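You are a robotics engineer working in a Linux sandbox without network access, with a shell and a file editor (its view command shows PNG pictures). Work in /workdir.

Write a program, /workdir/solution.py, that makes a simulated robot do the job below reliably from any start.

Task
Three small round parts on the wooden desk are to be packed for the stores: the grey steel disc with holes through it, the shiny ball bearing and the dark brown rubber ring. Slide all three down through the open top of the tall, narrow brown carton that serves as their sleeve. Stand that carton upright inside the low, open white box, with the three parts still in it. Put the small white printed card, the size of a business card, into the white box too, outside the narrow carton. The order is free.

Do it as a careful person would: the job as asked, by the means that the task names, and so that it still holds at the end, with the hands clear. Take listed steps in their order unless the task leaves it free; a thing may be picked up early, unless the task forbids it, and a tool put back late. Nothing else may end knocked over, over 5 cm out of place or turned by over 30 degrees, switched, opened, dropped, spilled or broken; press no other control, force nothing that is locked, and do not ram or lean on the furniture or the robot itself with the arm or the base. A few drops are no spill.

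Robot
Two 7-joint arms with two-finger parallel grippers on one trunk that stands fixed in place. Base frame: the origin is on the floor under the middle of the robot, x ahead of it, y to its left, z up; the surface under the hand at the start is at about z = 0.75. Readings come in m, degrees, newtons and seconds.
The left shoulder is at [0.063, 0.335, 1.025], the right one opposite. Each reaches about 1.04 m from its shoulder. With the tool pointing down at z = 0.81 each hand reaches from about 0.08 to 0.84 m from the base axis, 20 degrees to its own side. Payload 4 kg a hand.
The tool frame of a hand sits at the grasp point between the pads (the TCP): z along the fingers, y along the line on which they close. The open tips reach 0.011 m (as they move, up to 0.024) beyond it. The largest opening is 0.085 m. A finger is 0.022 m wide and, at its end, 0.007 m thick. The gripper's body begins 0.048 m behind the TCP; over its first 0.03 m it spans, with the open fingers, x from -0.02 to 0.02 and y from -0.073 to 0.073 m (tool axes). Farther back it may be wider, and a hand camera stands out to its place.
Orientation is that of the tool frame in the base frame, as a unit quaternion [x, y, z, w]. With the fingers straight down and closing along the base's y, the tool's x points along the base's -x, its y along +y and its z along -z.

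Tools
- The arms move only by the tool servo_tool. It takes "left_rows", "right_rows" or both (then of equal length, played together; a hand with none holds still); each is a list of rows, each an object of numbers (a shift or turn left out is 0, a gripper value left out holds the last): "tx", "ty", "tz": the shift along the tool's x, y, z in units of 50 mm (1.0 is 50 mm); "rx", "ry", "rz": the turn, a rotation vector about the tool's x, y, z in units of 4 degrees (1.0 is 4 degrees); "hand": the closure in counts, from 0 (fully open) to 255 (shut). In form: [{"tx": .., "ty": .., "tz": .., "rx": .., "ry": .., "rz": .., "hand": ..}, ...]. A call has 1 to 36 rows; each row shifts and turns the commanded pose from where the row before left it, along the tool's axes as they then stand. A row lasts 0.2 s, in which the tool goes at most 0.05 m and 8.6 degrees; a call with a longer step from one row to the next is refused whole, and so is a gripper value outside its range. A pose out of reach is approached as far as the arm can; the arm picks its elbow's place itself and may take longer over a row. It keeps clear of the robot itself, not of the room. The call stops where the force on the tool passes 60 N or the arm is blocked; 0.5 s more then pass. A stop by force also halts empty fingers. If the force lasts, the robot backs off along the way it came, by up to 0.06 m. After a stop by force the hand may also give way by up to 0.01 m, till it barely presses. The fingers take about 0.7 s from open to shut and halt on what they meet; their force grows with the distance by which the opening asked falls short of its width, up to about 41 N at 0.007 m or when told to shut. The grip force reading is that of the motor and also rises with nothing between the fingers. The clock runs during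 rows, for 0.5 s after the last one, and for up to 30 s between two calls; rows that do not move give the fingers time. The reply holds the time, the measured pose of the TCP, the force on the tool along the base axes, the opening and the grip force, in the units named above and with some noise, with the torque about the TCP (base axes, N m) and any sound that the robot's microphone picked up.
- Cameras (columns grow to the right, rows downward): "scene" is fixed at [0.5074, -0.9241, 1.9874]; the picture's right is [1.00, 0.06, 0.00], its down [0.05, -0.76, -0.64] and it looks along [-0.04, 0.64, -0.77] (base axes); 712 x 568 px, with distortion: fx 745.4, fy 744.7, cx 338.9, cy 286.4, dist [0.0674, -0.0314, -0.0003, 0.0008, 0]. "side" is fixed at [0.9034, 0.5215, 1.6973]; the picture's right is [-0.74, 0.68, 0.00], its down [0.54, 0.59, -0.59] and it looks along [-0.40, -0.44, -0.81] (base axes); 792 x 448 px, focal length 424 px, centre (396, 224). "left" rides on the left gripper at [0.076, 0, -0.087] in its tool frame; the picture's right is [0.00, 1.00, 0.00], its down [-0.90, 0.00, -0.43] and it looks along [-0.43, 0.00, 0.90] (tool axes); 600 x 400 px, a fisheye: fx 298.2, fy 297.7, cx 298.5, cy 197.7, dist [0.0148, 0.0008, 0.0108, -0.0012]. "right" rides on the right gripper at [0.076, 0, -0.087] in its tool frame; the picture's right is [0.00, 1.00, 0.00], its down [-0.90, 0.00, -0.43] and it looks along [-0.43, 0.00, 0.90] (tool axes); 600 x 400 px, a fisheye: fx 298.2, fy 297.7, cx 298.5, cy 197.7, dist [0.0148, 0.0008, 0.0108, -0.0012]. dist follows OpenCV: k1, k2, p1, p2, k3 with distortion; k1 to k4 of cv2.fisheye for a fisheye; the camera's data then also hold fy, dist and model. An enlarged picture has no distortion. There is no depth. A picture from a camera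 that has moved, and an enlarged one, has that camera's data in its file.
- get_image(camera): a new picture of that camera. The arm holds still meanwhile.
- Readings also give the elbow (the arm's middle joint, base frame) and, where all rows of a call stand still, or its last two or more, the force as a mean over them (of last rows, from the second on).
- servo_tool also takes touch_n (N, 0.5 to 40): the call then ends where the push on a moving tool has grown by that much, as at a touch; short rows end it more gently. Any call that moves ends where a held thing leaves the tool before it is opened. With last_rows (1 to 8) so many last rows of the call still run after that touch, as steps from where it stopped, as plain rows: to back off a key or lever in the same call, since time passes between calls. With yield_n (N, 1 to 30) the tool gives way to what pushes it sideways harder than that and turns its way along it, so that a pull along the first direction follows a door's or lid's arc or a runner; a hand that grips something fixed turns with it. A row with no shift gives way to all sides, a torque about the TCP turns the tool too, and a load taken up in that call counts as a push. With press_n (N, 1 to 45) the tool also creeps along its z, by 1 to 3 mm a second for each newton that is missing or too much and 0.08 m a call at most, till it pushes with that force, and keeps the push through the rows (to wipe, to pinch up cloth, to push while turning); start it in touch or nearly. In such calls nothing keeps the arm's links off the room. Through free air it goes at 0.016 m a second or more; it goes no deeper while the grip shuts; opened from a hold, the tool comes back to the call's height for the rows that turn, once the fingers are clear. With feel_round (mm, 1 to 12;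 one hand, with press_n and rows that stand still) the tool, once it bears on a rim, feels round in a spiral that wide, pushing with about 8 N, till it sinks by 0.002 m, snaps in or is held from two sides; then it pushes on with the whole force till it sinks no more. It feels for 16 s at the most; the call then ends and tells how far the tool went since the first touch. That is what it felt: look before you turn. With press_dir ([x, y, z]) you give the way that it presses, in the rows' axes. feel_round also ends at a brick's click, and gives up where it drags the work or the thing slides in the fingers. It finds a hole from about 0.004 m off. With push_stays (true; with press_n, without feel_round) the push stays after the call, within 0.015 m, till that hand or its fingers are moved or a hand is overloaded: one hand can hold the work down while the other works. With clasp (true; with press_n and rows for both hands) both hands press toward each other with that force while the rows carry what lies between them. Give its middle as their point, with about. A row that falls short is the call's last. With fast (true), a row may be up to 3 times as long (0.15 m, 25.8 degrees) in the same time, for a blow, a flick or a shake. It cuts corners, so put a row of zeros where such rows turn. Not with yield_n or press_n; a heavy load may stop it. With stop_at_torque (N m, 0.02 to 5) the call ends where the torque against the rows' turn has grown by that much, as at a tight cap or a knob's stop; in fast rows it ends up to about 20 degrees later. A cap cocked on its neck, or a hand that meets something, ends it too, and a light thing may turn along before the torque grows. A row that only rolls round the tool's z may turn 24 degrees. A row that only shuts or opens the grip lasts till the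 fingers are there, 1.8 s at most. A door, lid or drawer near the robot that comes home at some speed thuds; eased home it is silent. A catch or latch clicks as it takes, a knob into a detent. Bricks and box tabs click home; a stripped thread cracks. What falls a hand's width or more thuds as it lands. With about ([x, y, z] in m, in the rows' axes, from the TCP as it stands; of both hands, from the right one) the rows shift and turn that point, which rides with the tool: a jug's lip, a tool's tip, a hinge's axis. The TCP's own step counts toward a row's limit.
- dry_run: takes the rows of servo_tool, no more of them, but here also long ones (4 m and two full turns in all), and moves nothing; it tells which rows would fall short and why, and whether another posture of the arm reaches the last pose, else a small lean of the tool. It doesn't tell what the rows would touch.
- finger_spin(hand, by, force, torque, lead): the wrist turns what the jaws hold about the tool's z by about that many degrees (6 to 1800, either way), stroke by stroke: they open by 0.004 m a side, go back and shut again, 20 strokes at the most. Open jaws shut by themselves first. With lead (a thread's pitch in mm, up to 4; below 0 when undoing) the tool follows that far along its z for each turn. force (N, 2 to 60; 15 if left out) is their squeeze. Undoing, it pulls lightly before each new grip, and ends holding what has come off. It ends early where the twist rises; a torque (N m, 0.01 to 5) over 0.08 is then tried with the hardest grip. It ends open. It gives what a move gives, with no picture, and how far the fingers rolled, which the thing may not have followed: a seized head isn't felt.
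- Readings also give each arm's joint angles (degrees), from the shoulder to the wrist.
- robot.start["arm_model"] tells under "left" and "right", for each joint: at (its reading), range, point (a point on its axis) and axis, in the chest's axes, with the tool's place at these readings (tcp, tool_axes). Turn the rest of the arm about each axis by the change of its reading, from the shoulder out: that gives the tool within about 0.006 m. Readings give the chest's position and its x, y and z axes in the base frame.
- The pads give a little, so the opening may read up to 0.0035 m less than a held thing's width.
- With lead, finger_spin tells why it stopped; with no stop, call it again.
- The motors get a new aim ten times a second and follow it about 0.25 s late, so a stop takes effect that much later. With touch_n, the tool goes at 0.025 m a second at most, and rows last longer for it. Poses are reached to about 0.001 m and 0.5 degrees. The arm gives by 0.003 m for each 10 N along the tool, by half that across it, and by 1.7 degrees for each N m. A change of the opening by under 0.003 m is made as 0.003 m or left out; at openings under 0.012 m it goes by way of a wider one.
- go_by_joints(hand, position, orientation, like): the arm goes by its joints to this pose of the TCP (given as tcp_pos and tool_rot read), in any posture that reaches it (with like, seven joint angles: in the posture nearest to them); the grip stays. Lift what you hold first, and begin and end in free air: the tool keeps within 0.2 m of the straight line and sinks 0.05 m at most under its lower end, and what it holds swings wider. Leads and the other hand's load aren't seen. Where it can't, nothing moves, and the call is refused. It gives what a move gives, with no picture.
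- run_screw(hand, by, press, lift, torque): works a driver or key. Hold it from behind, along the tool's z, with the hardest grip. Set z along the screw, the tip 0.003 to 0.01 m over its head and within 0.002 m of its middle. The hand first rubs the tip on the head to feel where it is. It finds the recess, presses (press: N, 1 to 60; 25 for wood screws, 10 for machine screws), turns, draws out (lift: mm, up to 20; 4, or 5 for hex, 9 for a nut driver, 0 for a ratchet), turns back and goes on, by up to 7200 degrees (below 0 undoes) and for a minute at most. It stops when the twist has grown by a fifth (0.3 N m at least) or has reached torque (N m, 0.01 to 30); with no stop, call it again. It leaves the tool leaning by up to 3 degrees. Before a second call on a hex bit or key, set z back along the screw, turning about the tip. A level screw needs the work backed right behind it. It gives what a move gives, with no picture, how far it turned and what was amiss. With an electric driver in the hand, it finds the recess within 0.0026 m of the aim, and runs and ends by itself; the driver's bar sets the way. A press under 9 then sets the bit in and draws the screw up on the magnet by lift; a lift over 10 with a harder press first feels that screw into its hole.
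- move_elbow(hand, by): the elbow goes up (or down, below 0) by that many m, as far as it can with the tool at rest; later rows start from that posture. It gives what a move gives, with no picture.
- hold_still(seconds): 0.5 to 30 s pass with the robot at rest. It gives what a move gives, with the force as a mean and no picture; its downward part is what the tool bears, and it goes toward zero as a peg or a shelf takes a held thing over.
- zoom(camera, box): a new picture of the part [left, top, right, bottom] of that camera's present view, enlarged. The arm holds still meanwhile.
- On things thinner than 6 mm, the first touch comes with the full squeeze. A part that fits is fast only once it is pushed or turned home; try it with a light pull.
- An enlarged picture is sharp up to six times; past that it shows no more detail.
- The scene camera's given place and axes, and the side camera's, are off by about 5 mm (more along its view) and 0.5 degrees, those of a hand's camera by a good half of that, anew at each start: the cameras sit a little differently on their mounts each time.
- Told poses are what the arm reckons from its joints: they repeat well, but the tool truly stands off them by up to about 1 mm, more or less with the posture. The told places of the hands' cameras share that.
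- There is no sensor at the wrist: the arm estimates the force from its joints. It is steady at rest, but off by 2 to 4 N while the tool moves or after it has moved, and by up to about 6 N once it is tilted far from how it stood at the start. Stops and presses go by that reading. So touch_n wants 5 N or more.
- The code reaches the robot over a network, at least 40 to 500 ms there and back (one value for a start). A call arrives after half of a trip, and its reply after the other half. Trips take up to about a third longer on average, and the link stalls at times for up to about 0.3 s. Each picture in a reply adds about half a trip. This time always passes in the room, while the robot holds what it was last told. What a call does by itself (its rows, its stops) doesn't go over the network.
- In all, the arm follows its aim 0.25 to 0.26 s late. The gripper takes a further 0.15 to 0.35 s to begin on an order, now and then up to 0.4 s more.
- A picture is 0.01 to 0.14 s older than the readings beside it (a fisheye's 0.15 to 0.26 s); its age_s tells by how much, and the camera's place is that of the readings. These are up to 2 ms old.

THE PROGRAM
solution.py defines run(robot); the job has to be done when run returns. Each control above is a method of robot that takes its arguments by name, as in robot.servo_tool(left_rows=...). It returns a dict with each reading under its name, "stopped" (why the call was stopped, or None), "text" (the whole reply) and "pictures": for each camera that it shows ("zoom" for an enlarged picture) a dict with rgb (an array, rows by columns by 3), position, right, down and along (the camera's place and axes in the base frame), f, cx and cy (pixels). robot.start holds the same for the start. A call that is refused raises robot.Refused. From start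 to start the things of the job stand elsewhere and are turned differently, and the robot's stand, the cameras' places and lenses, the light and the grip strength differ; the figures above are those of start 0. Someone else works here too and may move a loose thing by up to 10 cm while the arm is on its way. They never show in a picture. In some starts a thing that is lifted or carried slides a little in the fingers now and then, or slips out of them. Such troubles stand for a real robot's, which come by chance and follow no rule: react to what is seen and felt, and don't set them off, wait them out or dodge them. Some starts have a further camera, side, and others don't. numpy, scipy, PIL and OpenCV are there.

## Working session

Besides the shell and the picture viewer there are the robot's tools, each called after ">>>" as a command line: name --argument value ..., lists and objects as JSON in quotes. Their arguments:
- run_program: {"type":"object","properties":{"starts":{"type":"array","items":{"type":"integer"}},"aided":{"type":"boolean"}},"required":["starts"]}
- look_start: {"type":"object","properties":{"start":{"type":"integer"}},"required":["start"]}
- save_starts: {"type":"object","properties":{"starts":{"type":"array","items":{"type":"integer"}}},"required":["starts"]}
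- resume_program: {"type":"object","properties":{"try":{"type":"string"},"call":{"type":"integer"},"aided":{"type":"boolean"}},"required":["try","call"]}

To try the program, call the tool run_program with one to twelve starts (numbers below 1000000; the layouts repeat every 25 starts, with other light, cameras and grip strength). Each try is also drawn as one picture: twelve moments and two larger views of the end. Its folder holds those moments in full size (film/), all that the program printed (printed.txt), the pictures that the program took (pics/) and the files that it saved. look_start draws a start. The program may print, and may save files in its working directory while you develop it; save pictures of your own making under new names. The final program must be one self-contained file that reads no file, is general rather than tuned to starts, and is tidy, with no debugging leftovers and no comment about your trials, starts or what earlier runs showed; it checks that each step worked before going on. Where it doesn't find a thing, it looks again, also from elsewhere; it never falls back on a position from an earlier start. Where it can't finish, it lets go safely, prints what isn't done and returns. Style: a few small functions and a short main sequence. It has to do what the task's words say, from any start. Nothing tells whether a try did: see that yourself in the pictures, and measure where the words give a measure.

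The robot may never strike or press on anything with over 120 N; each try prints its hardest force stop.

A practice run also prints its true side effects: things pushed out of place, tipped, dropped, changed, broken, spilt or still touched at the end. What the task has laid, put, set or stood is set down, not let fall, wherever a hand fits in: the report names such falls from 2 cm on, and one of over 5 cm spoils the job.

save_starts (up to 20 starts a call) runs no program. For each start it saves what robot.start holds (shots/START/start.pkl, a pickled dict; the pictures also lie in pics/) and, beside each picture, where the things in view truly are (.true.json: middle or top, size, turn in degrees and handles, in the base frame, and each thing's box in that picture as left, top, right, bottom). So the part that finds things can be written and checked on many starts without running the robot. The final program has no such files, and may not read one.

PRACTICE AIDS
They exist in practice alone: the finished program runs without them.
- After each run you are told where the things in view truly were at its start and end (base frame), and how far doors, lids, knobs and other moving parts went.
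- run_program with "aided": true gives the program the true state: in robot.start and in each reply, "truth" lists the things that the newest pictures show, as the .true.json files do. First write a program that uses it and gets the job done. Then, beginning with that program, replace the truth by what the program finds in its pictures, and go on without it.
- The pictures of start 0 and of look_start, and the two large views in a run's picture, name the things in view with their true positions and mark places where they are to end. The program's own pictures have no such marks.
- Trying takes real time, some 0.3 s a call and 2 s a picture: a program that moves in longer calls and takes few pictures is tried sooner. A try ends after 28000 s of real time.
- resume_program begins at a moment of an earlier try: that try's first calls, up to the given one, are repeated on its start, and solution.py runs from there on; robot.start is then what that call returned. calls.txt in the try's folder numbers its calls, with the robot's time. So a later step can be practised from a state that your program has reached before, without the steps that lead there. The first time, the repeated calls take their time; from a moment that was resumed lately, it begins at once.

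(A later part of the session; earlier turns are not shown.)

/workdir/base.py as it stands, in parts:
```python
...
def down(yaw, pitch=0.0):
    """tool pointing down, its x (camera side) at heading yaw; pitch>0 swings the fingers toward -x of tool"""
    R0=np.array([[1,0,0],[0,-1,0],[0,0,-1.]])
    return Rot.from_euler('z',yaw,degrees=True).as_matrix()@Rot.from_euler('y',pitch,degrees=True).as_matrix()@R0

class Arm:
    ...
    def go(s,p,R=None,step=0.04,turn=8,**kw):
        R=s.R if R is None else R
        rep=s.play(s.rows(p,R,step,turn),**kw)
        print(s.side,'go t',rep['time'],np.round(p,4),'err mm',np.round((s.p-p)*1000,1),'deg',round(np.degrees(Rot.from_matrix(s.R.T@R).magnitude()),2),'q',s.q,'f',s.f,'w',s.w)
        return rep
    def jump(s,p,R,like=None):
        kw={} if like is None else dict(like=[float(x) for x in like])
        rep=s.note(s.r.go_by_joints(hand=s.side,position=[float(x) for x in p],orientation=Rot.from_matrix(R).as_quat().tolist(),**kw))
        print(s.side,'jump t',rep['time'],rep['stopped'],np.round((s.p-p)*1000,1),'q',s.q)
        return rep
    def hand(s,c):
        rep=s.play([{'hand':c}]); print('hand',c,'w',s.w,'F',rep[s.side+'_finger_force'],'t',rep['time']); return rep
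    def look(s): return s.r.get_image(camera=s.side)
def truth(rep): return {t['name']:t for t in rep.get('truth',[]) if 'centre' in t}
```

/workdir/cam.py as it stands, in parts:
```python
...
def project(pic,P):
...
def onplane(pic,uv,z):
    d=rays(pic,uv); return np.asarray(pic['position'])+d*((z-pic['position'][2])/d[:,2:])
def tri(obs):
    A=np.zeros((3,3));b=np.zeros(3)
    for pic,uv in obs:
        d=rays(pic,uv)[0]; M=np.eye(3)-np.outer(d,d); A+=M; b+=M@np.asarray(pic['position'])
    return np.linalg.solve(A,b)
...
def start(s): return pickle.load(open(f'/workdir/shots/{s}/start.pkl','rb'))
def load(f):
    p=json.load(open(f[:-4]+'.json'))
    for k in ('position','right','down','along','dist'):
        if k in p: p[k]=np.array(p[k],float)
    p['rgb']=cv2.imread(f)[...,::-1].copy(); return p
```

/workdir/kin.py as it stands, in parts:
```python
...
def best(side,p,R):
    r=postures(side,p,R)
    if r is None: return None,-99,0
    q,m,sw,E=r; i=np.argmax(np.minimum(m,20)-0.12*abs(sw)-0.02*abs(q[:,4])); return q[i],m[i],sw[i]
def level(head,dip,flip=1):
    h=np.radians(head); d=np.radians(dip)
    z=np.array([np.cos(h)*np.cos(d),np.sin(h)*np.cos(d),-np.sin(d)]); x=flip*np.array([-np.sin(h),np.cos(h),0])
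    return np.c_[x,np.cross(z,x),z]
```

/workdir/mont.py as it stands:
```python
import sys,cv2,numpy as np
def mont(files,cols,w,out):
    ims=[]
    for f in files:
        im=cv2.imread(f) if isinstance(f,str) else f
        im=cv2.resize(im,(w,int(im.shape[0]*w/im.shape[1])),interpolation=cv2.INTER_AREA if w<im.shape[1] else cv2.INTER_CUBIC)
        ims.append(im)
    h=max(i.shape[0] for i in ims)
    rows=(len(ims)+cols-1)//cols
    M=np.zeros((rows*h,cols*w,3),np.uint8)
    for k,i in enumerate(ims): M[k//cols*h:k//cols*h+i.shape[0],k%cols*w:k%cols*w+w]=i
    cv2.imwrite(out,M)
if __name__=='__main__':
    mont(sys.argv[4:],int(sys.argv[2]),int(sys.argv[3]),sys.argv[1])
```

View /workdir/v/a.jpg

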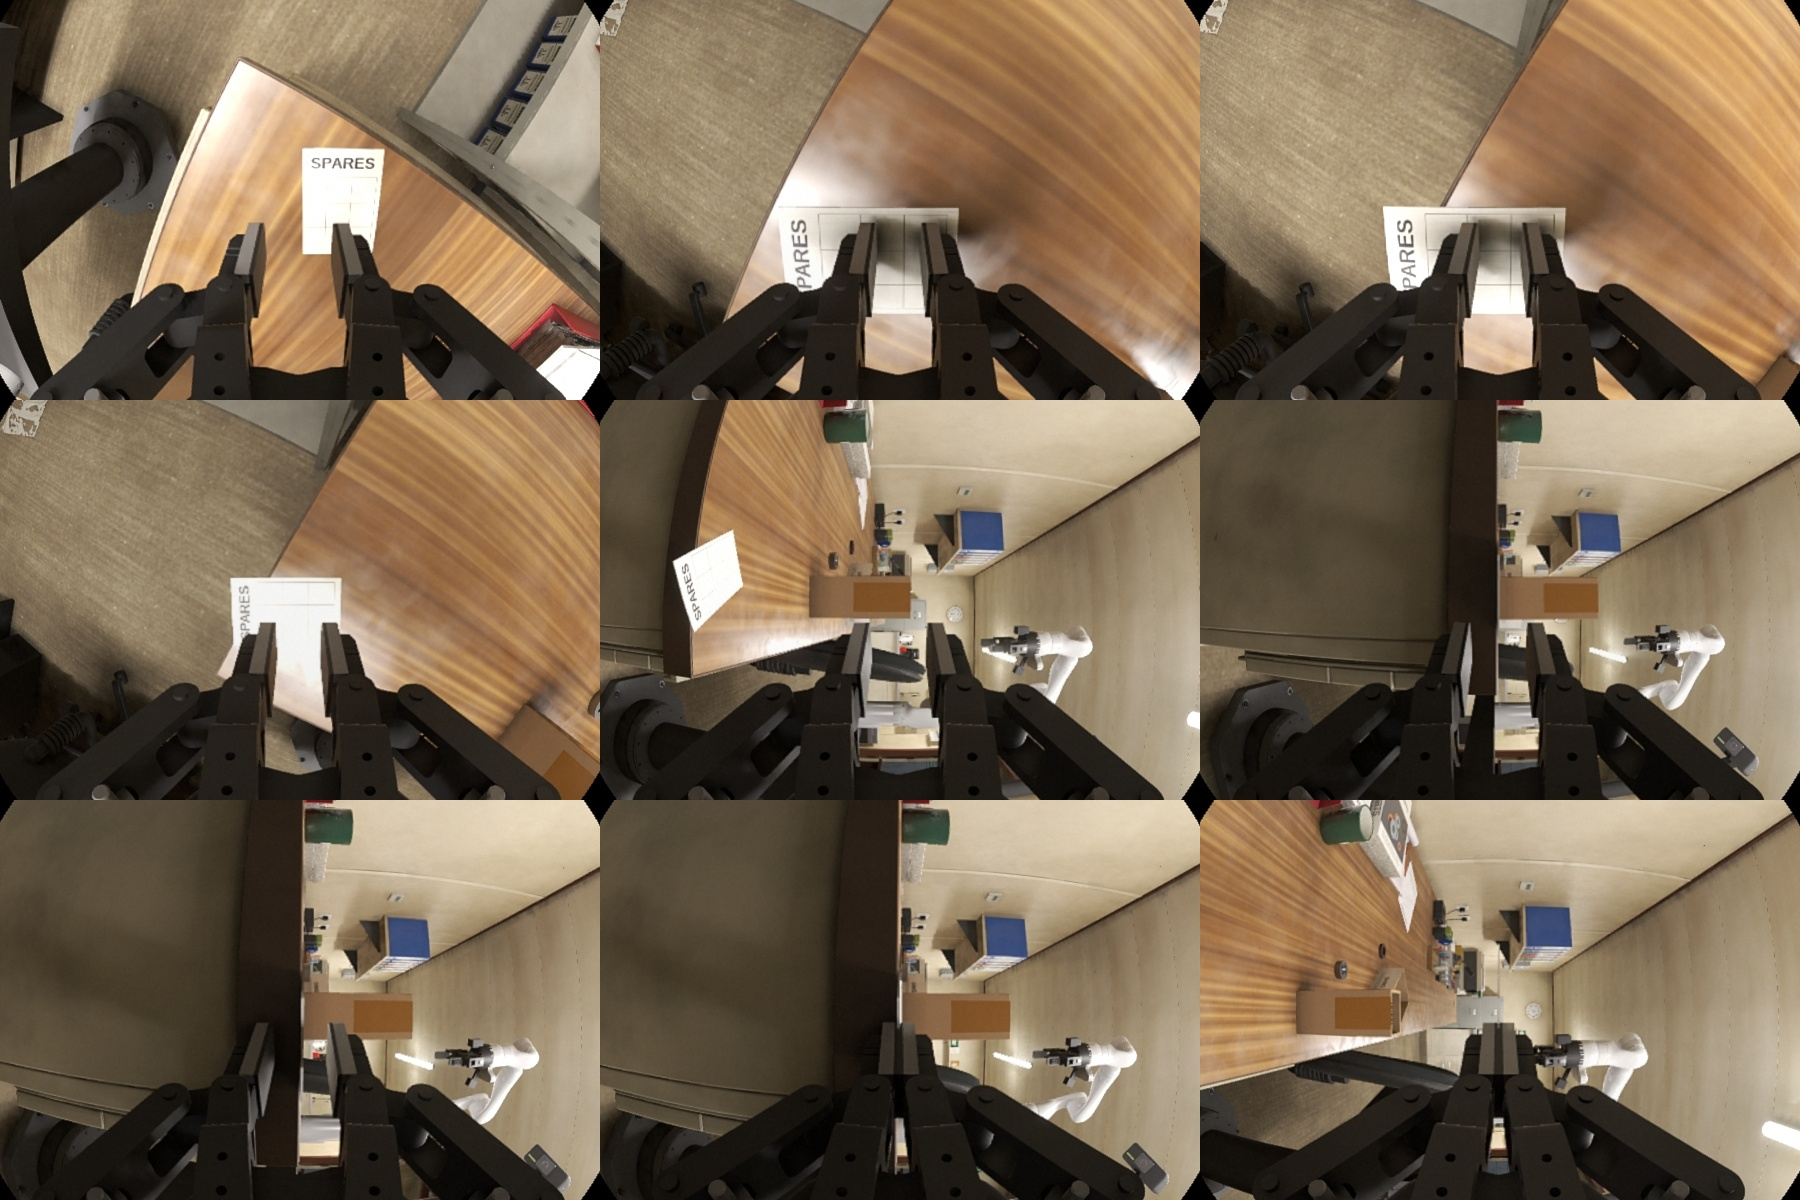

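```bash
cd /workdir; cat > e4.py <<'E'
def cnt(w): return float(np.clip(255*(1-w/0.0855),0,255))
def see(L,n):
    c=truth(L.look()).get(n); print('SEE',c); return c
def J(L,p,O): return L.jump(np.array(p),O,best(L.side,p,O)[0])
def run(robot):
    L=Arm(robot,'left',robot.start); R=Arm(robot,'right',robot.start)
    J(R,[0.35,-0.6,1.12],down(0))
    B=np.array([0.494,-0.193,0.754]); a=np.array([-np.sin(np.radians(32)),np.cos(np.radians(32)),0])
    O=level(32-90,75,1); E=B-0.035*a+[0,0,0.002]; P=E-O[:,2]*0.099
    J(L,P+[0,0,0.2],O); L.go(P+[0,0,0.02],O); see(L,'supplier card'); L.go(P,O,step=0.005)
    L.hand(cnt(0.02)); see(L,'supplier card'); L.go(P+[0,0,0.2],O); see(L,'supplier card')
    Cn=np.array([0.494,0.173,0.92])
    for n,C,h,d in (('oil seal',[0.637,-0.227],0.009,0.044),('threading die',[0.57,0.042],0.014,0.038)):
        O=down(-30,-25); g=np.array([-0.003,0,0.0227-0.002]); 
        low=(O@[-0.011,0,0.0227])[2]; P=np.r_[C,0.75]-O@g; P[2]=0.7515-low
        g=O.T@(np.r_[C,0.75+h/2]-P); print('g',g)
        J(L,P+[0,0,0.25],O); L.hand(cnt(d+0.02)); L.go(P+[0,0,0.03],O); L.go(P,O,step=0.01); L.hand(cnt(d-0.005)); see(L,n)
        L.go(P+[0,0,0.28],O); see(L,n)
        O2=down(-95,40); Q=Cn-O2@g
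        J(L,Q+[0,0,0.12],O2); L.go(Q+[0,0,0.04],O2); see(L,n); L.go(Q+[0,0,0.005],O2,step=0.005,touch_n=6);  see(L,n)
        rep=L.hand(cnt(d+0.006)); print([l for l in rep['text'].split('\n') if not l.startswith(('left_','right_','chest'))])
        L.go(Q+[0,0,0.08],O2); O=down(-95,-20); L.go(Cn+[0,0,0.14]-O@[0.076,0,-0.087],O); see(L,n); robot.zoom(camera='left',box=[250,120,350,220])
        L.go(L.p+[0,0,0.1])
E
cat base.py kin.py e4.py > solution.py
```

```text
(no output)
```

>>> resume_program --try "005_start2" --call 69 --aided true

```text
start 2: the program ran to its end; ended at 175 s after 47 calls; force stops 0; side effects: small carton tipped; picture: runs/006_start2/film.png
truly, at the start (base frame, m): threading die middle [0.57, 0.042, 0.757], turned 99.0 degrees; narrow carton middle [0.494, 0.173, 0.835], turned 85.0 degrees; ball bearing middle [0.48, 0.091, 0.756], turned -72.0 degrees; oil seal middle [0.637, -0.227, 0.754], turned -62.0 degrees; small white box top [0.494, -0.193, 0.754], turned 32.0 degrees; supplier card middle [0.765, 0.22, 0.75], turned 4.0 degrees; small white box middle [0.494, -0.193, 0.785], turned 32.0 degrees
truly, at the end (base frame, m): threading die middle [0.497, 0.189, 0.807], turned 59.0 degrees; narrow carton middle [0.486, 0.246, 0.775], turned 136.0 degrees; ball bearing middle [0.48, 0.091, 0.756], turned -72.0 degrees; oil seal middle [0.489, 0.178, 0.775], turned -156.0 degrees; small white box top [0.492, -0.192, 0.754], turned 32.0 degrees; supplier card middle [0.484, -0.184, 0.754], turned 32.0 degrees; small white box middle [0.492, -0.192, 0.785], turned 32.0 degrees; small mug middle [0.859, 0.128, 0.793], turned -26.0 degrees
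truly, parts that move: far pedestal top drawer slides from 0 (shut) to 400 (open) mm: 20 at the start, 20 to 20 on the way, 20 at the end; far pedestal middle drawer slides from 0 (shut) to 400 (open) mm: 0 at the start, 0 to 0 on the way, 0 at the end; desk chair seat turns from -170 (shut) to 170 (open) degrees: -0 at the start, -0 to -0 on the way, -0 at the end
, 0.805]}
left go t 148.3 [0.4983 0.2147 1.0518] err mm [-0.5  0.4  0.3] deg 0.26 q [  5.8  19.6   6.7  84.9 -22.5  78.4 100.4] f [-1.2  1.7  0.6] w 0.0501
g [-2.87049356e-03 -1.10679461e-17  2.04222726e-02]
left jump t 154.1 None [-0.2  0.1 -0. ] q [29.2 21.4  0.1 88.9 -0.4 44.6  1. ]
hand 82.01754385964917 w 0.058 F 0.1 t 155.4
left go t 157.2 [0.5648 0.045  0.8067] err mm [-0.5 -0.8  0.1] deg 0.18 q [ 2.900e+01  4.010e+01 -4.000e-01  1.056e+02 -1.000e-01  9.200e+00
  8.000e-01] f [-0.4 -0.6 -0.1] w 0.058
left go t 158.5 [0.5648 0.045  0.7767] err mm [-0.2  0.8 -0.2] deg 0.45 q [ 27.8  43.8  -1.4 106.    0.2   5.4   1.4] f [-1.3  0.7  2.9] w 0.058
hand 156.57894736842107 w 0.0375 F 18.1 t 159.9
SEE {'name': 'threading die', 'centre': [0.57, 0.042, 0.757], 'size': [0.038, 0.038, 0.014], 'yaw': 99.0, 'tilt': 0, 'foot_top_z': [0.75, 0.764]}
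left go t 161.9 [0.5648 0.045  1.0567] err mm [-1.  -0.2  1. ] deg 0.29 q [28.2 20.2 -1.7 85.   0.9 49.9 -0.3] f [-0.3 -1.1  0.4] w 0.0375
SEE {'name': 'threading die', 'centre': [0.57, 0.041, 1.038], 'size': [0.038, 0.038, 0.014], 'yaw': 99.0, 'tilt': 1, 'foot_top_z': [1.031, 1.045]}
left jump t 166.1 None [0.  0.1 0.8] q [52.1 37.1 20.2 67.1 22.8 97.8 60.5]
left go t 167.2 [0.4927 0.1577 0.9738] err mm [-0.6 -0.5 -1.3] deg 0.17 q [51.9 41.1 18.7 75.5 21.8 87.2 54.3] f [0.2 3.  1.5] w 0.0375
SEE {'name': 'threading die', 'centre': [0.494, 0.172, 0.958], 'size': [0.038, 0.038, 0.014], 'yaw': 14.0, 'tilt': 65, 'foot_top_z': [0.931, 0.986]}
left go t 169.2 [0.4927 0.1577 0.9388] err mm [ 0.8 -0.2  0.9] deg 0.47 q [52.1 43.1 19.7 78.  20.3 82.5 53.3] f [-0.2  2.8  2.5] w 0.0375
SEE {'name': 'threading die', 'centre': [0.495, 0.173, 0.925], 'size': [0.038, 0.038, 0.014], 'yaw': 14.0, 'tilt': 64, 'foot_top_z': [0.898, 0.952]}
hand 123.77192982456141 w 0.0437 F 0.0 t 170.8
['time: 170.8', "left joints allow a turn about the tool's z of: [140.0, -300.0]", 'heard: thud']
left go t 171.7 [0.4927 0.1577 1.0138] err mm [-0.3 -0.2  0.4] deg 0.48 q [52.1 38.4 19.6 72.1 22.1 91.9 57.6] f [0.6 2.8 0.6] w 0.0437
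left go t 174.0 [0.4976 0.2145 0.9523] err mm [-0.1  1.   0.2] deg 0.71 q [  6.2  24.7   6.8  96.6 -25.1  62.8 107.4] f [1.3 0.3 1.3] w 0.0437
SEE {'name': 'threading die', 'centre': [0.497, 0.189, 0.807], 'size': [0.038, 0.038, 0.014], 'yaw': 59.0, 'tilt': 0, 'foot_top_z': [0.8, 0.814]}
left go t 175.3 [0.4975 0.2155 1.0525] err mm [0.1 0.3 0.3] deg 0.23 q [  6.   19.4   6.9  84.9 -22.3  78.5 100.4] f [-0.9  1.7 -2.1] w 0.0437
```

```bash
cd /workdir; D=$(ls -d runs/* | tail -1); echo $D; cut -c1-200 $D/printed.txt | head -34;  python3 mont.py v/a.jpg 4 480 $(ls $D/pics/*_{left,zoom}.png | sort| tail -15); tail -3 $D/calls.txt
```

```text
runs/006_start2
right jump t 106.4 None [ 0.1 -0.2 -0.2] q [-40.2  11.3   3.9  80.2  -0.8  88.7  44. ]
left jump t 114.6 None [-0.2  0.4 -0.4] q [ 50.   44.6   2.1  40.6  -3.9  80.  -80.5]
left go t 116.3 [ 0.499  -0.201   0.8716] err mm [-0.2 -0.3  0.3] deg 0.07 q [ 49.2  49.8  -0.3  63.8  -2.5  51.6 -80. ] f [-1.5 -0.1  1.9] w 0.0008
SEE {'name': 'supplier card', 'centre': [0.504, -0.216, 0.816], 'size': [0.055, 0.085, 0.001], 'yaw': 32.0, 'tilt': 75, 'foot_top_z': [0.774, 0.858]}
left go t 118.0 [ 0.499  -0.201   0.8516] err mm [ 0.7  0.3 -0. ] deg 0.07 q [ 49.1  51.1  -0.3  65.   -2.7  49.  -79.8] f [0.4 0.7 1.8] w 0.0008
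hand 195.35087719298247 w 0.0199 F 0.1 t 119.1
SEE {'name': 'supplier card', 'centre': [0.502, -0.212, 0.794], 'size': [0.055, 0.085, 0.001], 'yaw': 31.0, 'tilt': 69, 'foot_top_z': [0.754, 0.834]}
left go t 121.0 [ 0.499  -0.201   1.0516] err mm [ 0.3  0.1 -0.3] deg 0.17 q [ 49.6  45.1   0.8  39.7  -2.9  80.7 -81. ] f [ 0.6 -0.1 -0.2] w 0.0199
SEE {'name': 'supplier card', 'centre': [0.485, -0.185, 0.754], 'size': [0.055, 0.085, 0.001], 'yaw': 31.0, 'tilt': 0, 'foot_top_z': [0.754, 0.755]}
g [-3.92703922e-03 -5.05868773e-18  2.26880420e-02]
left jump t 125.0 None [ 0.1  0.3 -0.1] q [ 46.5  60.   -2.1  16.7   9.3  79.3 -16.7]
hand 64.12280701754386 w 0.0641 F 0.1 t 126.4
left go t 128.3 [ 0.6318 -0.224   0.8067] err mm [-0.7 -0.6  0.2] deg 0.34 q [ 47.2  64.3   1.4  48.    8.3  43.9 -21.9] f [ 0.7 -0.2  0.4] w 0.0641
left go t 129.8 [ 0.6318 -0.224   0.7767] err mm [ 0.5 -0.5  0.4] deg 0.34 q [ 47.2  66.6   1.6  48.6   8.3  41.1 -22.3] f [-1.3 -0.4  3.5] w 0.0641
hand 138.6842105263158 w 0.0384 F 2.5 t 130.9
SEE {'name': 'oil seal', 'centre': [0.637, -0.227, 0.755], 'size': [0.044, 0.044, 0.009], 'yaw': -62.0, 'tilt': 0, 'foot_top_z': [0.75, 0.759]}
left go t 134.2 [ 0.6318 -0.224   1.0567] err mm [-2.2  0.4 -0.2] deg 0.59 q [ 47.   64.    0.9   2.2   6.6  89.3 -15.5] f [-0.8  0.  -0.5] w 0.0384
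SEE {'name': 'oil seal', 'centre': [0.634, -0.226, 1.034], 'size': [0.044, 0.044, 0.009], 'yaw': -62.0, 'tilt': 1, 'foot_top_z': [1.029, 1.039]}
left jump t 138.8 None [-0.3  0.1  0.1] q [52.2 37.1 20.1 66.9 22.7 97.9 60.5]
left go t 140.0 [0.4925 0.1555 0.9749] err mm [ 0.2 -0.1  0.1] deg 0.25 q [52.  41.1 18.7 75.  21.7 87.6 54.6] f [0.  1.5 2.7] w 0.0384
SEE {'name': 'oil seal', 'centre': [0.494, 0.173, 0.961], 'size': [0.044, 0.044, 0.009], 'yaw': -151.0, 'tilt': 65, 'foot_top_z': [0.931, 0.99]}
left go t 142.2 [0.4925 0.1555 0.9399] err mm [-0.1 -0.1 -0.4] deg 0.39 q [52.3 43.6 19.5 77.4 20.4 83.3 52.8] f [0.7 2.2 3.8] w 0.0384
SEE {'name': 'oil seal', 'centre': [0.494, 0.173, 0.926], 'size': [0.044, 0.044, 0.009], 'yaw': -151.0, 'tilt': 65, 'foot_top_z': [0.896, 0.955]}
hand 105.87719298245618 w 0.0496 F 0.0 t 143.5
['time: 143.5', "left joints allow a turn about the tool's z of: [140.0, -290.0]", 'heard: thud']
left go t 144.6 [0.4925 0.1555 1.0149] err mm [ 0.2 -0.4  0.3] deg 0.37 q [51.9 38.9 19.2 71.1 22.1 92.8 57.7] f [-0.6  1.5  1. ] w 0.0496
left go t 146.8 [0.4976 0.2145 0.9523] err mm [ 0.7  0.2 -0.5] deg 0.27 q [  5.8  25.    6.6  96.3 -25.5  63.2 107.5] f [0.6 1.4 0.9] w 0.0501
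SEE {'name': 'oil seal', 'centre': [0.488, 0.178, 0.775], 'size': [0.044, 0.044, 0.009], 'yaw': -152.0, 'tilt': 64, 'foot_top_z': [0.745, 0.805]}
left go t 148.3 [0.4983 0.2147 1.0518] err mm [-0.5  0.4  0.3] deg 0.26 q [  5.8  19.6   6.7  84.9 -22.5  78.4 100.4] f [-1.2  1.7  0.6] w 0.0501
g [-2.87049356e-03 -1.10679461e-17  2.04222726e-02]
left jump t 154.1 None [-0.2  0.1 -0. ] q [29.2 21.4  0.1 88.9 -0.4 44.6  1. ]
hand 82.01754385964917 w 0.058 F 0.1 t 155.4
left go t 157.2 [0.5648 0.045  0.8067] err mm [-0.5 -0.8  0.1] deg 0.18 q [ 2.900e+01  4.010e+01 -4.000e-01  1.056e+02 -1.000e-01  9.200e+00
  8.000e-01] f [-0.4 -0.6 -0.1] w 0.058
114 174.1 s get_image
115 174.2 s zoom
116 175.3 s servo_tool
```

View /workdir/v/a.jpg

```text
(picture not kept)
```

```bash
cd /workdir; cat > t1.py <<'E'
from cam import *; from base import down; from mont import mont
def balls(w):
    h=w/2; tip=np.sqrt(0.05715**2-(h-0.0055)**2)-0.0327
    half=[(0.006,h+.004,tip-.005,.006),(-0.006,h+.004,tip-.005,.006),(0,h+.005,tip-.02,.012),(0,h+.012,tip-.045,.018),
      (0,h/2+.036,tip/2-.052,.02),(0,.048+h/6,-.06,.02),(0,.035,-.08,.025),(-.06,.025,-.17,.025)]
    mid=[(0,0,-.075,.03),(.082,0,-.1,.028),(-.08,0,-.12,.025),(.045,0,-.11,.025)]+[(0,0,-z,.048) for z in (.11,.15,.19,.23,.27,.31)]
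    return np.array(half+[(x,-y,z,r) for x,y,z,r in half]+mid)
ims=[]
for f in ('043','044'):
    p=load(f'runs/003_start0/pics/{f}_zoom.png'); im=cv2.resize((255*(p['rgb'][...,::-1]/255.)**0.6).astype(np.uint8),None,fx=1.5,fy=1.5)
    for P,R in (([0.408,0.264,0.83],down(90)),([0.3592,-0.1142,1.1717],down(180))):
        for b in balls(0.085):
            c=P+R@b[:3]; uv=project(p,c)*1.5; cv2.circle(im,tuple(int(x) for x in uv),int(1.5*b[3]*p['f']/((c-p['position'])@p['along'])),(0,255,0),1)
    ims.append(im)
mont(ims,2,900,'v/a.jpg')
d=start(0); P=d['pictures']
print('chair top', tri([(P['scene'],[238,283]),(P['side'],[397,85])]))
for z in (0.9,0.95,1.0): print(z,onplane(P['right'],[[131,35],[260,20],[395,70]],z).round(3).tolist(),onplane(P['left'],[[14,70],[120,62],[238,92]],z).round(3).tolist())
E
python3 t1.py
```

```text
chair top [ 0.29235864 -0.14330828  1.05222649]
0.9 [[0.229, -0.325, 0.9], [0.229, -0.159, 0.9], [0.285, 0.0, 0.9]] [[0.202, -0.336, 0.9], [0.235, -0.092, 0.9], [0.296, 0.086, 0.9]]
0.95 [[0.236, -0.296, 0.95], [0.237, -0.153, 0.95], [0.285, -0.016, 0.95]] [[0.21, -0.274, 0.95], [0.238, -0.06, 0.95], [0.292, 0.096, 0.95]]
1.0 [[0.244, -0.266, 1.0], [0.244, -0.147, 1.0], [0.284, -0.032, 1.0]] [[0.217, -0.211, 1.0], [0.241, -0.028, 1.0], [0.287, 0.106, 1.0]]
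```

View /workdir/v/a.jpg

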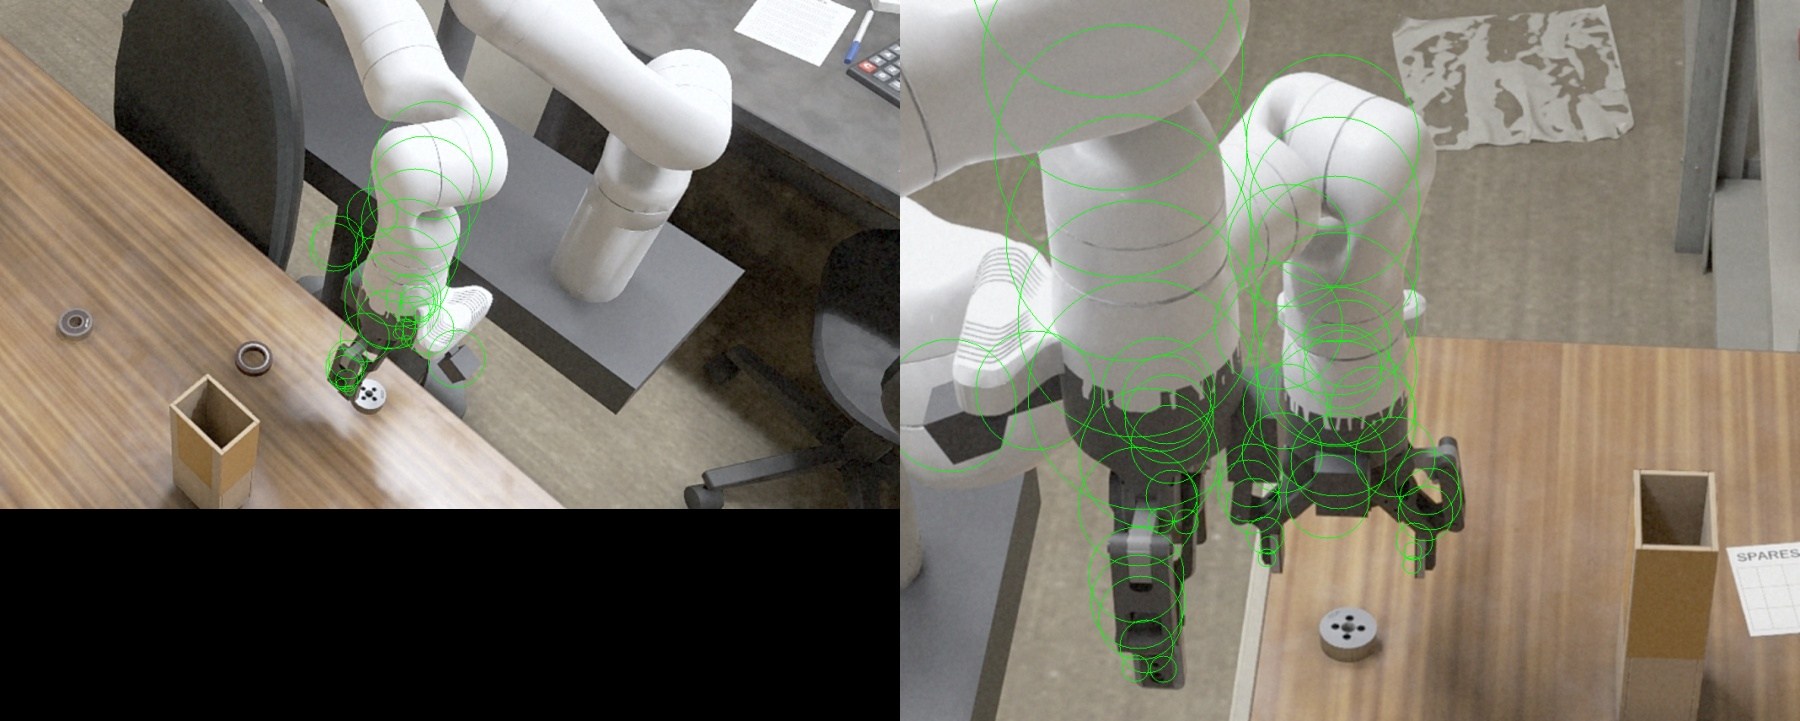

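```bash
cd /workdir; cat > t2.py <<'E'
from cam import *; from tab import truth; from mont import mont
from scipy.spatial.transform import Rotation as Rot
xs=np.arange(-0.25,0.05,0.005); ys=np.arange(-1.1,-0.35,0.005); zs=np.arange(0,0.4,0.005)
G=np.stack(np.meshgrid(xs,ys,zs,indexing='ij'),-1)
free=np.zeros(G.shape[:3]); 
for s in range(40):
    c=truth(s)['supplier card']; Rz=Rot.from_euler('z',c['yaw']-9.7,degrees=True).as_matrix(); K=np.array(c['centre'])+Rz@[-0.342,0.245,0]
    for n,p in start(s)['pictures'].items():
        uv=project(p,K+G@Rz.T).round().astype(int); h,w=p['rgb'].shape[:2]
        ok=(uv[...,0]>=0)&(uv[...,0]<w)&(uv[...,1]>=0)&(uv[...,1]<h)
        im=p['rgb'].astype(float); m=(im[...,0]-im[...,2]>18)&(im[...,0]>1.3*im[...,2])
        free+=ok&m[uv[...,1].clip(0,h-1),uv[...,0].clip(0,w-1)]
occ=free<4
for k in range(0,len(zs),4):
    i,j=np.nonzero(occ[:,:,k])
    if len(i): print('z %.3f x %.3f..%.3f y %.3f..%.3f'%(zs[k],xs[i.min()],xs[i.max()],ys[j.min()],ys[j.max()]),len(i))
E
python3 t2.py; python3 mont.py v/a.jpg 2 712 shots/{13,23}/pics/000_scene.png
```

```text
z 0.000 x -0.150..-0.040 y -0.945..-0.545 1010
z 0.020 x -0.155..-0.030 y -0.940..-0.545 1020
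z 0.040 x -0.155..-0.035 y -0.940..-0.550 1009
z 0.060 x -0.155..-0.040 y -0.940..-0.555 988
z 0.080 x -0.160..-0.040 y -0.935..-0.555 967
z 0.100 x -0.160..-0.045 y -0.925..-0.560 925
z 0.120 x -0.165..-0.050 y -0.915..-0.570 867
z 0.140 x -0.165..-0.060 y -0.900..-0.575 793
z 0.160 x -0.165..-0.065 y -0.890..-0.585 692
z 0.180 x -0.160..-0.075 y -0.875..-0.605 576
z 0.200 x -0.160..-0.085 y -0.845..-0.625 406
z 0.220 x -0.155..-0.095 y -0.810..-0.650 234
z 0.240 x -0.140..-0.105 y -0.765..-0.660 78
z 0.360 x -0.250..-0.250 y -1.055..-1.035 5
z 0.380 x -0.250..-0.135 y -1.100..-0.975 70
```

View /workdir/v/a.jpg

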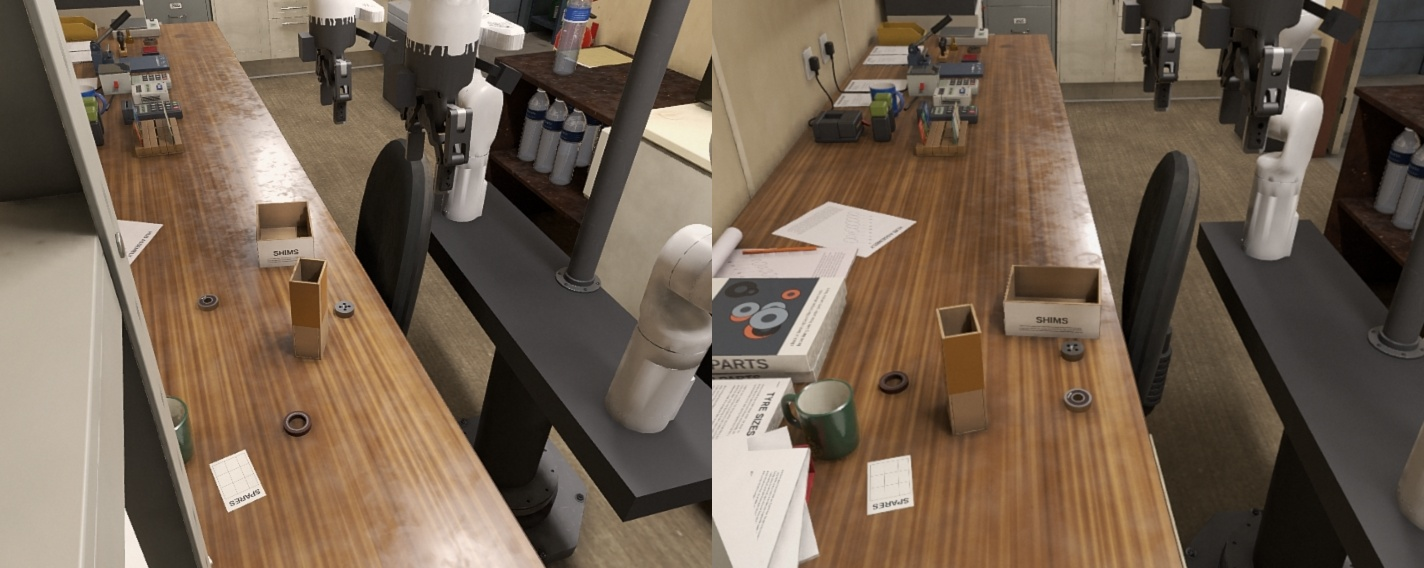

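```bash
cd /workdir; cat > e5.py <<'E'
def J(L,p,O): return L.jump(np.array(p),O,best(L.side,p,O)[0])
def run(robot):
    import io,contextlib
    L=Arm(robot,'left',robot.start); R=Arm(robot,'right',robot.start)
    O=down(0,-28); off=O@[0.076,0,-0.087]
    with open('log.txt','w') as f, contextlib.redirect_stdout(f):
        J(L,np.array([0.38,0.45,1.25])-off,O); J(R,np.array([0.38,-0.45,1.25])-off,O)
        for A,s in ((L,1),(R,-1)):
            for x,y in ((0.38,0.13),(0.58,0.13),(0.58,0.40),(0.38,0.45)):
                A.go(np.array([x,y*s,1.25])-off,O); A.look()
E
cat base.py kin.py e5.py > solution.py
```

```text
(no output)
```

>>> run_program --starts '[50,51,52,53,54,55,56,57,58,59,60,61]' --aided true

```text
start 50: the program ran to its end; ended at 36 s after 18 calls; force stops 0; side effects: none; picture: runs/007_start50/film.png
truly, at the start (base frame, m): threading die middle [0.407, 0.264, 0.757], turned -137.0 degrees; narrow carton middle [0.61, 0.223, 0.835], turned -179.0 degrees; ball bearing middle [0.589, -0.038, 0.756], turned -138.0 degrees; oil seal middle [0.465, 0.139, 0.754], turned -143.0 degrees; small white box top [0.611, -0.322, 0.754], turned -116.0 degrees; supplier card middle [0.695, 0.33, 0.75], turned 9.0 degrees; small white box middle [0.611, -0.322, 0.785], turned -116.0 degrees
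truly, at the end (base frame, m): threading die middle [0.407, 0.264, 0.757], turned -137.0 degrees; narrow carton middle [0.61, 0.223, 0.835], turned -179.0 degrees; ball bearing middle [0.589, -0.038, 0.756], turned -138.0 degrees; oil seal middle [0.465, 0.139, 0.754], turned -143.0 degrees; small white box top [0.611, -0.322, 0.754], turned -116.0 degrees; supplier card middle [0.695, 0.33, 0.75], turned 9.0 degrees; small white box middle [0.611, -0.322, 0.785], turned -116.0 degrees

start 51: the program ran to its end; ended at 33 s after 18 calls; force stops 0; side effects: none; picture: runs/007_start51/film.png
truly, at the start (base frame, m): threading die middle [0.586, 0.064, 0.757], turned -35.0 degrees; narrow carton middle [0.723, 0.124, 0.835], turned 148.0 degrees; ball bearing middle [0.542, -0.017, 0.756], turned -112.0 degrees; oil seal middle [0.765, 0.044, 0.754], turned 172.0 degrees; small white box top [0.694, -0.107, 0.754], turned -122.0 degrees; supplier card middle [0.744, 0.322, 0.75], turned 13.0 degrees; small white box middle [0.694, -0.107, 0.785], turned -122.0 degrees
truly, at the end (base frame, m): threading die middle [0.586, 0.064, 0.757], turned -35.0 degrees; narrow carton middle [0.723, 0.124, 0.835], turned 148.0 degrees; ball bearing middle [0.542, -0.017, 0.756], turned -112.0 degrees; oil seal middle [0.765, 0.044, 0.754], turned 172.0 degrees; small white box top [0.694, -0.107, 0.754], turned -122.0 degrees; supplier card middle [0.744, 0.322, 0.75], turned 13.0 degrees; small white box middle [0.694, -0.107, 0.785], turned -122.0 degrees

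start 52: the program ran to its end; ended at 40 s after 18 calls; force stops 0; side effects: none; picture: runs/007_start52/film.png
truly, at the start (base frame, m): threading die middle [0.57, 0.042, 0.757], turned 99.0 degrees; narrow carton middle [0.494, 0.173, 0.835], turned 85.0 degrees; ball bearing middle [0.48, 0.091, 0.756], turned -72.0 degrees; oil seal middle [0.637, -0.227, 0.754], turned -62.0 degrees; small white box top [0.494, -0.193, 0.754], turned 32.0 degrees; supplier card middle [0.765, 0.22, 0.75], turned 4.0 degrees; small white box middle [0.494, -0.193, 0.785], turned 32.0 degrees
truly, at the end (base frame, m): threading die middle [0.57, 0.042, 0.757], turned 99.0 degrees; narrow carton middle [0.494, 0.173, 0.835], turned 85.0 degrees; ball bearing middle [0.48, 0.091, 0.756], turned -72.0 degrees; oil seal middle [0.637, -0.227, 0.754], turned -62.0 degrees; small white box top [0.494, -0.193, 0.754], turned 32.0 degrees; supplier card middle [0.765, 0.22, 0.75], turned 4.0 degrees; small white box middle [0.494, -0.193, 0.785], turned 32.0 degrees

start 53: the program ran to its end; ended at 36 s after 18 calls; force stops 0; side effects: none; picture: runs/007_start53/film.png
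truly, at the start (base frame, m): threading die middle [0.816, 0.118, 0.757], turned -179.0 degrees; narrow carton middle [0.753, 0.079, 0.835], turned -160.0 degrees; ball bearing middle [0.665, -0.024, 0.756], turned 18.0 degrees; oil seal middle [0.775, 0.203, 0.754], turned -172.0 degrees; small white box top [0.674, -0.212, 0.754], turned -103.0 degrees; supplier card middle [0.782, 0.286, 0.75], turned 14.0 degrees; small white box middle [0.674, -0.212, 0.785], turned -103.0 degrees
truly, at the end (base frame, m): threading die middle [0.816, 0.118, 0.757], turned -179.0 degrees; narrow carton middle [0.753, 0.079, 0.835], turned -160.0 degrees; ball bearing middle [0.665, -0.024, 0.756], turned 18.0 degrees; oil seal middle [0.775, 0.203, 0.754], turned -172.0 degrees; small white box top [0.674, -0.212, 0.754], turned -103.0 degrees; supplier card middle [0.782, 0.286, 0.75], turned 14.0 degrees; small white box middle [0.674, -0.212, 0.785], turned -103.0 degrees

start 54: the program ran to its end; ended at 40 s after 18 calls; force stops 0; side effects: none; picture: runs/007_start54/film.png
truly, at the start (base frame, m): threading die middle [0.644, 0.199, 0.757], turned -35.0 degrees; narrow carton middle [0.662, -0.068, 0.835], turned 176.0 degrees; ball bearing middle [0.432, 0.079, 0.756], turned 1.0 degrees; oil seal middle [0.497, -0.111, 0.754], turned -70.0 degrees; small white box top [0.632, -0.331, 0.754], turned 105.0 degrees; supplier card middle [0.725, 0.288, 0.75], turned 11.0 degrees; small white box middle [0.632, -0.331, 0.785], turned 105.0 degrees
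truly, at the end (base frame, m): threading die middle [0.644, 0.199, 0.757], turned -35.0 degrees; narrow carton middle [0.662, -0.068, 0.835], turned 176.0 degrees; ball bearing middle [0.432, 0.079, 0.756], turned 1.0 degrees; oil seal middle [0.497, -0.111, 0.754], turned -70.0 degrees; small white box top [0.632, -0.331, 0.754], turned 105.0 degrees; supplier card middle [0.725, 0.288, 0.75], turned 11.0 degrees; small white box middle [0.632, -0.331, 0.785], turned 105.0 degrees

start 55: the program ran to its end; ended at 34 s after 18 calls; force stops 0; side effects: none; picture: runs/007_start55/film.png
truly, at the start (base frame, m): threading die middle [0.611, -0.206, 0.757], turned -133.0 degrees; narrow carton middle [0.718, -0.036, 0.835], turned -25.0 degrees; ball bearing middle [0.801, -0.1, 0.756], turned -159.0 degrees; oil seal middle [0.615, -0.066, 0.754], turned -75.0 degrees; small white box top [0.598, -0.346, 0.754], turned 154.0 degrees; supplier card middle [0.79, 0.09, 0.75], turned 5.0 degrees; small white box middle [0.598, -0.346, 0.785], turned 154.0 degrees
truly, at the end (base frame, m): threading die middle [0.611, -0.206, 0.757], turned -133.0 degrees; narrow carton middle [0.718, -0.036, 0.835], turned -25.0 degrees; ball bearing middle [0.801, -0.1, 0.756], turned -159.0 degrees; oil seal middle [0.615, -0.066, 0.754], turned -75.0 degrees; small white box top [0.598, -0.346, 0.754], turned 154.0 degrees; supplier card middle [0.79, 0.09, 0.75], turned 5.0 degrees; small white box middle [0.598, -0.346, 0.785], turned 154.0 degrees

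start 56: the program ran to its end; ended at 38 s after 18 calls; force stops 0; side effects: none; picture: runs/007_start56/film.png
truly, at the start (base frame, m): threading die middle [0.674, -0.001, 0.757], turned 174.0 degrees; narrow carton middle [0.476, 0.035, 0.835], turned 61.0 degrees; ball bearing middle [0.784, -0.104, 0.756], turned 102.0 degrees; oil seal middle [0.553, -0.046, 0.754], turned 160.0 degrees; small white box top [0.565, -0.233, 0.754], turned 161.0 degrees; supplier card middle [0.78, 0.271, 0.75], turned 10.0 degrees; small white box middle [0.565, -0.233, 0.785], turned 161.0 degrees
truly, at the end (base frame, m): threading die middle [0.674, -0.001, 0.757], turned 174.0 degrees; narrow carton middle [0.476, 0.035, 0.835], turned 61.0 degrees; ball bearing middle [0.784, -0.104, 0.756], turned 102.0 degrees; oil seal middle [0.553, -0.046, 0.754], turned 160.0 degrees; small white box top [0.565, -0.233, 0.754], turned 161.0 degrees; supplier card middle [0.78, 0.271, 0.75], turned 10.0 degrees; small white box middle [0.565, -0.233, 0.785], turned 161.0 degrees

start 57: the program ran to its end; ended at 40 s after 18 calls; force stops 0; side effects: none; picture: runs/007_start57/film.png
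truly, at the start (base frame, m): threading die middle [0.432, -0.003, 0.757], turned 96.0 degrees; narrow carton middle [0.704, -0.058, 0.835], turned -83.0 degrees; ball bearing middle [0.511, 0.133, 0.756], turned -21.0 degrees; oil seal middle [0.673, -0.175, 0.754], turned -21.0 degrees; small white box top [0.493, -0.172, 0.754], turned 176.0 degrees; supplier card middle [0.67, 0.304, 0.75], turned 17.0 degrees; small white box middle [0.493, -0.172, 0.785], turned 176.0 degrees
truly, at the end (base frame, m): threading die middle [0.432, -0.003, 0.757], turned 96.0 degrees; narrow carton middle [0.704, -0.058, 0.835], turned -83.0 degrees; ball bearing middle [0.511, 0.133, 0.756], turned -21.0 degrees; oil seal middle [0.673, -0.175, 0.754], turned -21.0 degrees; small white box top [0.493, -0.172, 0.754], turned 176.0 degrees; supplier card middle [0.67, 0.304, 0.75], turned 17.0 degrees; small white box middle [0.493, -0.172, 0.785], turned 176.0 degrees

start 58: the program ran to its end; ended at 42 s after 18 calls; force stops 0; side effects: none; picture: runs/007_start58/film.png
truly, at the start (base frame, m): threading die middle [0.611, 0.264, 0.757], turned 140.0 degrees; narrow carton middle [0.395, 0.179, 0.835], turned 72.0 degrees; ball bearing middle [0.401, 0.039, 0.756], turned 135.0 degrees; oil seal middle [0.627, 0.143, 0.754], turned 106.0 degrees; small white box top [0.573, -0.053, 0.754], turned -40.0 degrees; supplier card middle [0.677, 0.344, 0.75], turned 16.0 degrees; small white box middle [0.573, -0.053, 0.785], turned -40.0 degrees
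truly, at the end (base frame, m): threading die middle [0.611, 0.264, 0.757], turned 140.0 degrees; narrow carton middle [0.395, 0.179, 0.835], turned 72.0 degrees; ball bearing middle [0.401, 0.039, 0.756], turned 135.0 degrees; oil seal middle [0.627, 0.143, 0.754], turned 106.0 degrees; small white box top [0.573, -0.053, 0.754], turned -40.0 degrees; supplier card middle [0.677, 0.344, 0.75], turned 16.0 degrees; small white box middle [0.573, -0.053, 0.785], turned -40.0 degrees

start 59: the program ran to its end; ended at 37 s after 18 calls; force stops 0; side effects: none; picture: runs/007_start59/film.png
truly, at the start (base frame, m): threading die middle [0.756, 0.03, 0.757], turned -125.0 degrees; narrow carton middle [0.677, -0.114, 0.835], turned -90.0 degrees; ball bearing middle [0.77, -0.103, 0.756], turned -56.0 degrees; oil seal middle [0.651, 0.194, 0.754], turned 169.0 degrees; small white box top [0.537, -0.135, 0.754], turned -162.0 degrees; supplier card middle [0.747, 0.276, 0.75], turned 15.0 degrees; small white box middle [0.537, -0.135, 0.785], turned -162.0 degrees
truly, at the end (base frame, m): threading die middle [0.756, 0.03, 0.757], turned -125.0 degrees; narrow carton middle [0.677, -0.114, 0.835], turned -90.0 degrees; ball bearing middle [0.77, -0.103, 0.756], turned -56.0 degrees; oil seal middle [0.651, 0.194, 0.754], turned 169.0 degrees; small white box top [0.537, -0.135, 0.754], turned -162.0 degrees; supplier card middle [0.747, 0.276, 0.75], turned 15.0 degrees; small white box middle [0.537, -0.135, 0.785], turned -162.0 degrees

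start 60: the program ran to its end; ended at 34 s after 18 calls; force stops 0; side effects: none; picture: runs/007_start60/film.png
truly, at the start (base frame, m): threading die middle [0.452, -0.075, 0.757], turned -11.0 degrees; narrow carton middle [0.538, -0.038, 0.835], turned -147.0 degrees; ball bearing middle [0.484, -0.202, 0.756], turned -50.0 degrees; oil seal middle [0.764, 0.001, 0.754], turned 138.0 degrees; small white box top [0.77, -0.171, 0.754], turned -151.0 degrees; supplier card middle [0.754, 0.213, 0.75], turned 9.0 degrees; small white box middle [0.77, -0.171, 0.785], turned -151.0 degrees
truly, at the end (base frame, m): threading die middle [0.452, -0.075, 0.757], turned -11.0 degrees; narrow carton middle [0.538, -0.038, 0.835], turned -147.0 degrees; ball bearing middle [0.484, -0.202, 0.756], turned -50.0 degrees; oil seal middle [0.764, 0.001, 0.754], turned 138.0 degrees; small white box top [0.77, -0.171, 0.754], turned -151.0 degrees; supplier card middle [0.754, 0.213, 0.75], turned 9.0 degrees; small white box middle [0.77, -0.171, 0.785], turned -151.0 degrees

start 61: the program ran to its end; ended at 33 s after 18 calls; force stops 0; side effects: none; picture: runs/007_start61/film.png
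truly, at the start (base frame, m): threading die middle [0.478, 0.031, 0.757], turned 156.0 degrees; narrow carton middle [0.492, -0.102, 0.835], turned 93.0 degrees; ball bearing middle [0.623, 0.105, 0.756], turned -33.0 degrees; oil seal middle [0.588, 0.015, 0.754], turned -12.0 degrees; small white box top [0.578, -0.253, 0.754], turned 121.0 degrees; supplier card middle [0.794, 0.168, 0.75], turned 3.0 degrees; small white box middle [0.578, -0.253, 0.785], turned 121.0 degrees
truly, at the end (base frame, m): threading die middle [0.478, 0.031, 0.757], turned 156.0 degrees; narrow carton middle [0.492, -0.102, 0.835], turned 93.0 degrees; ball bearing middle [0.623, 0.105, 0.756], turned -33.0 degrees; oil seal middle [0.588, 0.015, 0.754], turned -12.0 degrees; small white box top [0.578, -0.253, 0.754], turned 121.0 degrees; supplier card middle [0.794, 0.168, 0.75], turned 3.0 degrees; small white box middle [0.578, -0.253, 0.785], turned 121.0 degrees
```

```bash
cd /workdir; D=$(ls -d runs/* | tail -1); cut -c1-170 $D/log.txt; python3 mont.py v/a.jpg 4 450 $(ls $D/pics/*_{left,right}.png | sort| tail -8)
```

```text
left jump t 9.0 None [-0.1 -0.4 -0.1] q [ 90.2  22.8 155.2 111.  -35.6  79.3  69.4]
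right jump t 13.3 None [-0.3  0.  -0. ] q [ 90.2  22.9 155.  110.9 -35.4  79.2  69.1]
left go t 16.2 [0.3537 0.13   1.1375] err mm [1.8 1.6 0.1] deg 0.33 q [ 98.1  61.3 149.3 105.  -53.6 105.4  34.6] f [ 1.  -0.5  0.9] w 0.0851
left go t 18.9 [0.5537 0.13   1.1375] err mm [-0.  -1.1 -0. ] deg 0.33 q [ 75.6  53.9 120.2  83.7 -64.7  92.8  24.2] f [-0.2 -1.3  1.7] w 0.0851
left go t 21.0 [0.5537 0.4    1.1375] err mm [0.6 0.4 0.8] deg 0.43 q [ 49.1  38.1 111.1  91.8 -60.   86.4  57.7] f [1.5 0.7 0.7] w 0.0851
left go t 22.9 [0.3537 0.45   1.1375] err mm [-0.2 -1.5 -0. ] deg 0.29 q [ 66.4  30.7 147.1 111.4 -44.2  90.8  81.5] f [ 2.1 -1.9  3.2] w 0.0851
right go t 25.5 [ 0.3537 -0.13    1.1375] err mm [0.1 0.6 0.4] deg 0.15 q [ 98.3  61.6 149.7 105.  -53.7 105.7  34.5] f [ 2.6 -2.2 -1.5] w 0.0851
right go t 27.2 [ 0.5537 -0.13    1.1375] err mm [-0.1 -0.5  1. ] deg 0.38 q [ 75.4  53.7 120.1  83.6 -64.7  93.   24.4] f [ 1.6 -3.9 -1. ] w 0.0851
right go t 30.1 [ 0.5537 -0.4     1.1375] err mm [1.5 1.2 0.3] deg 0.61 q [ 49.2  38.3 111.3  92.1 -60.5  86.4  57.5] f [ 3.  -2.4 -2.1] w 0.0851
right go t 32.7 [ 0.3537 -0.45    1.1375] err mm [-0.7 -1.2 -0. ] deg 0.23 q [ 65.4  30.5 146.5 111.1 -44.2  91.2  82.1] f [ 1.6 -2.6 -1.5] w 0.0851
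```

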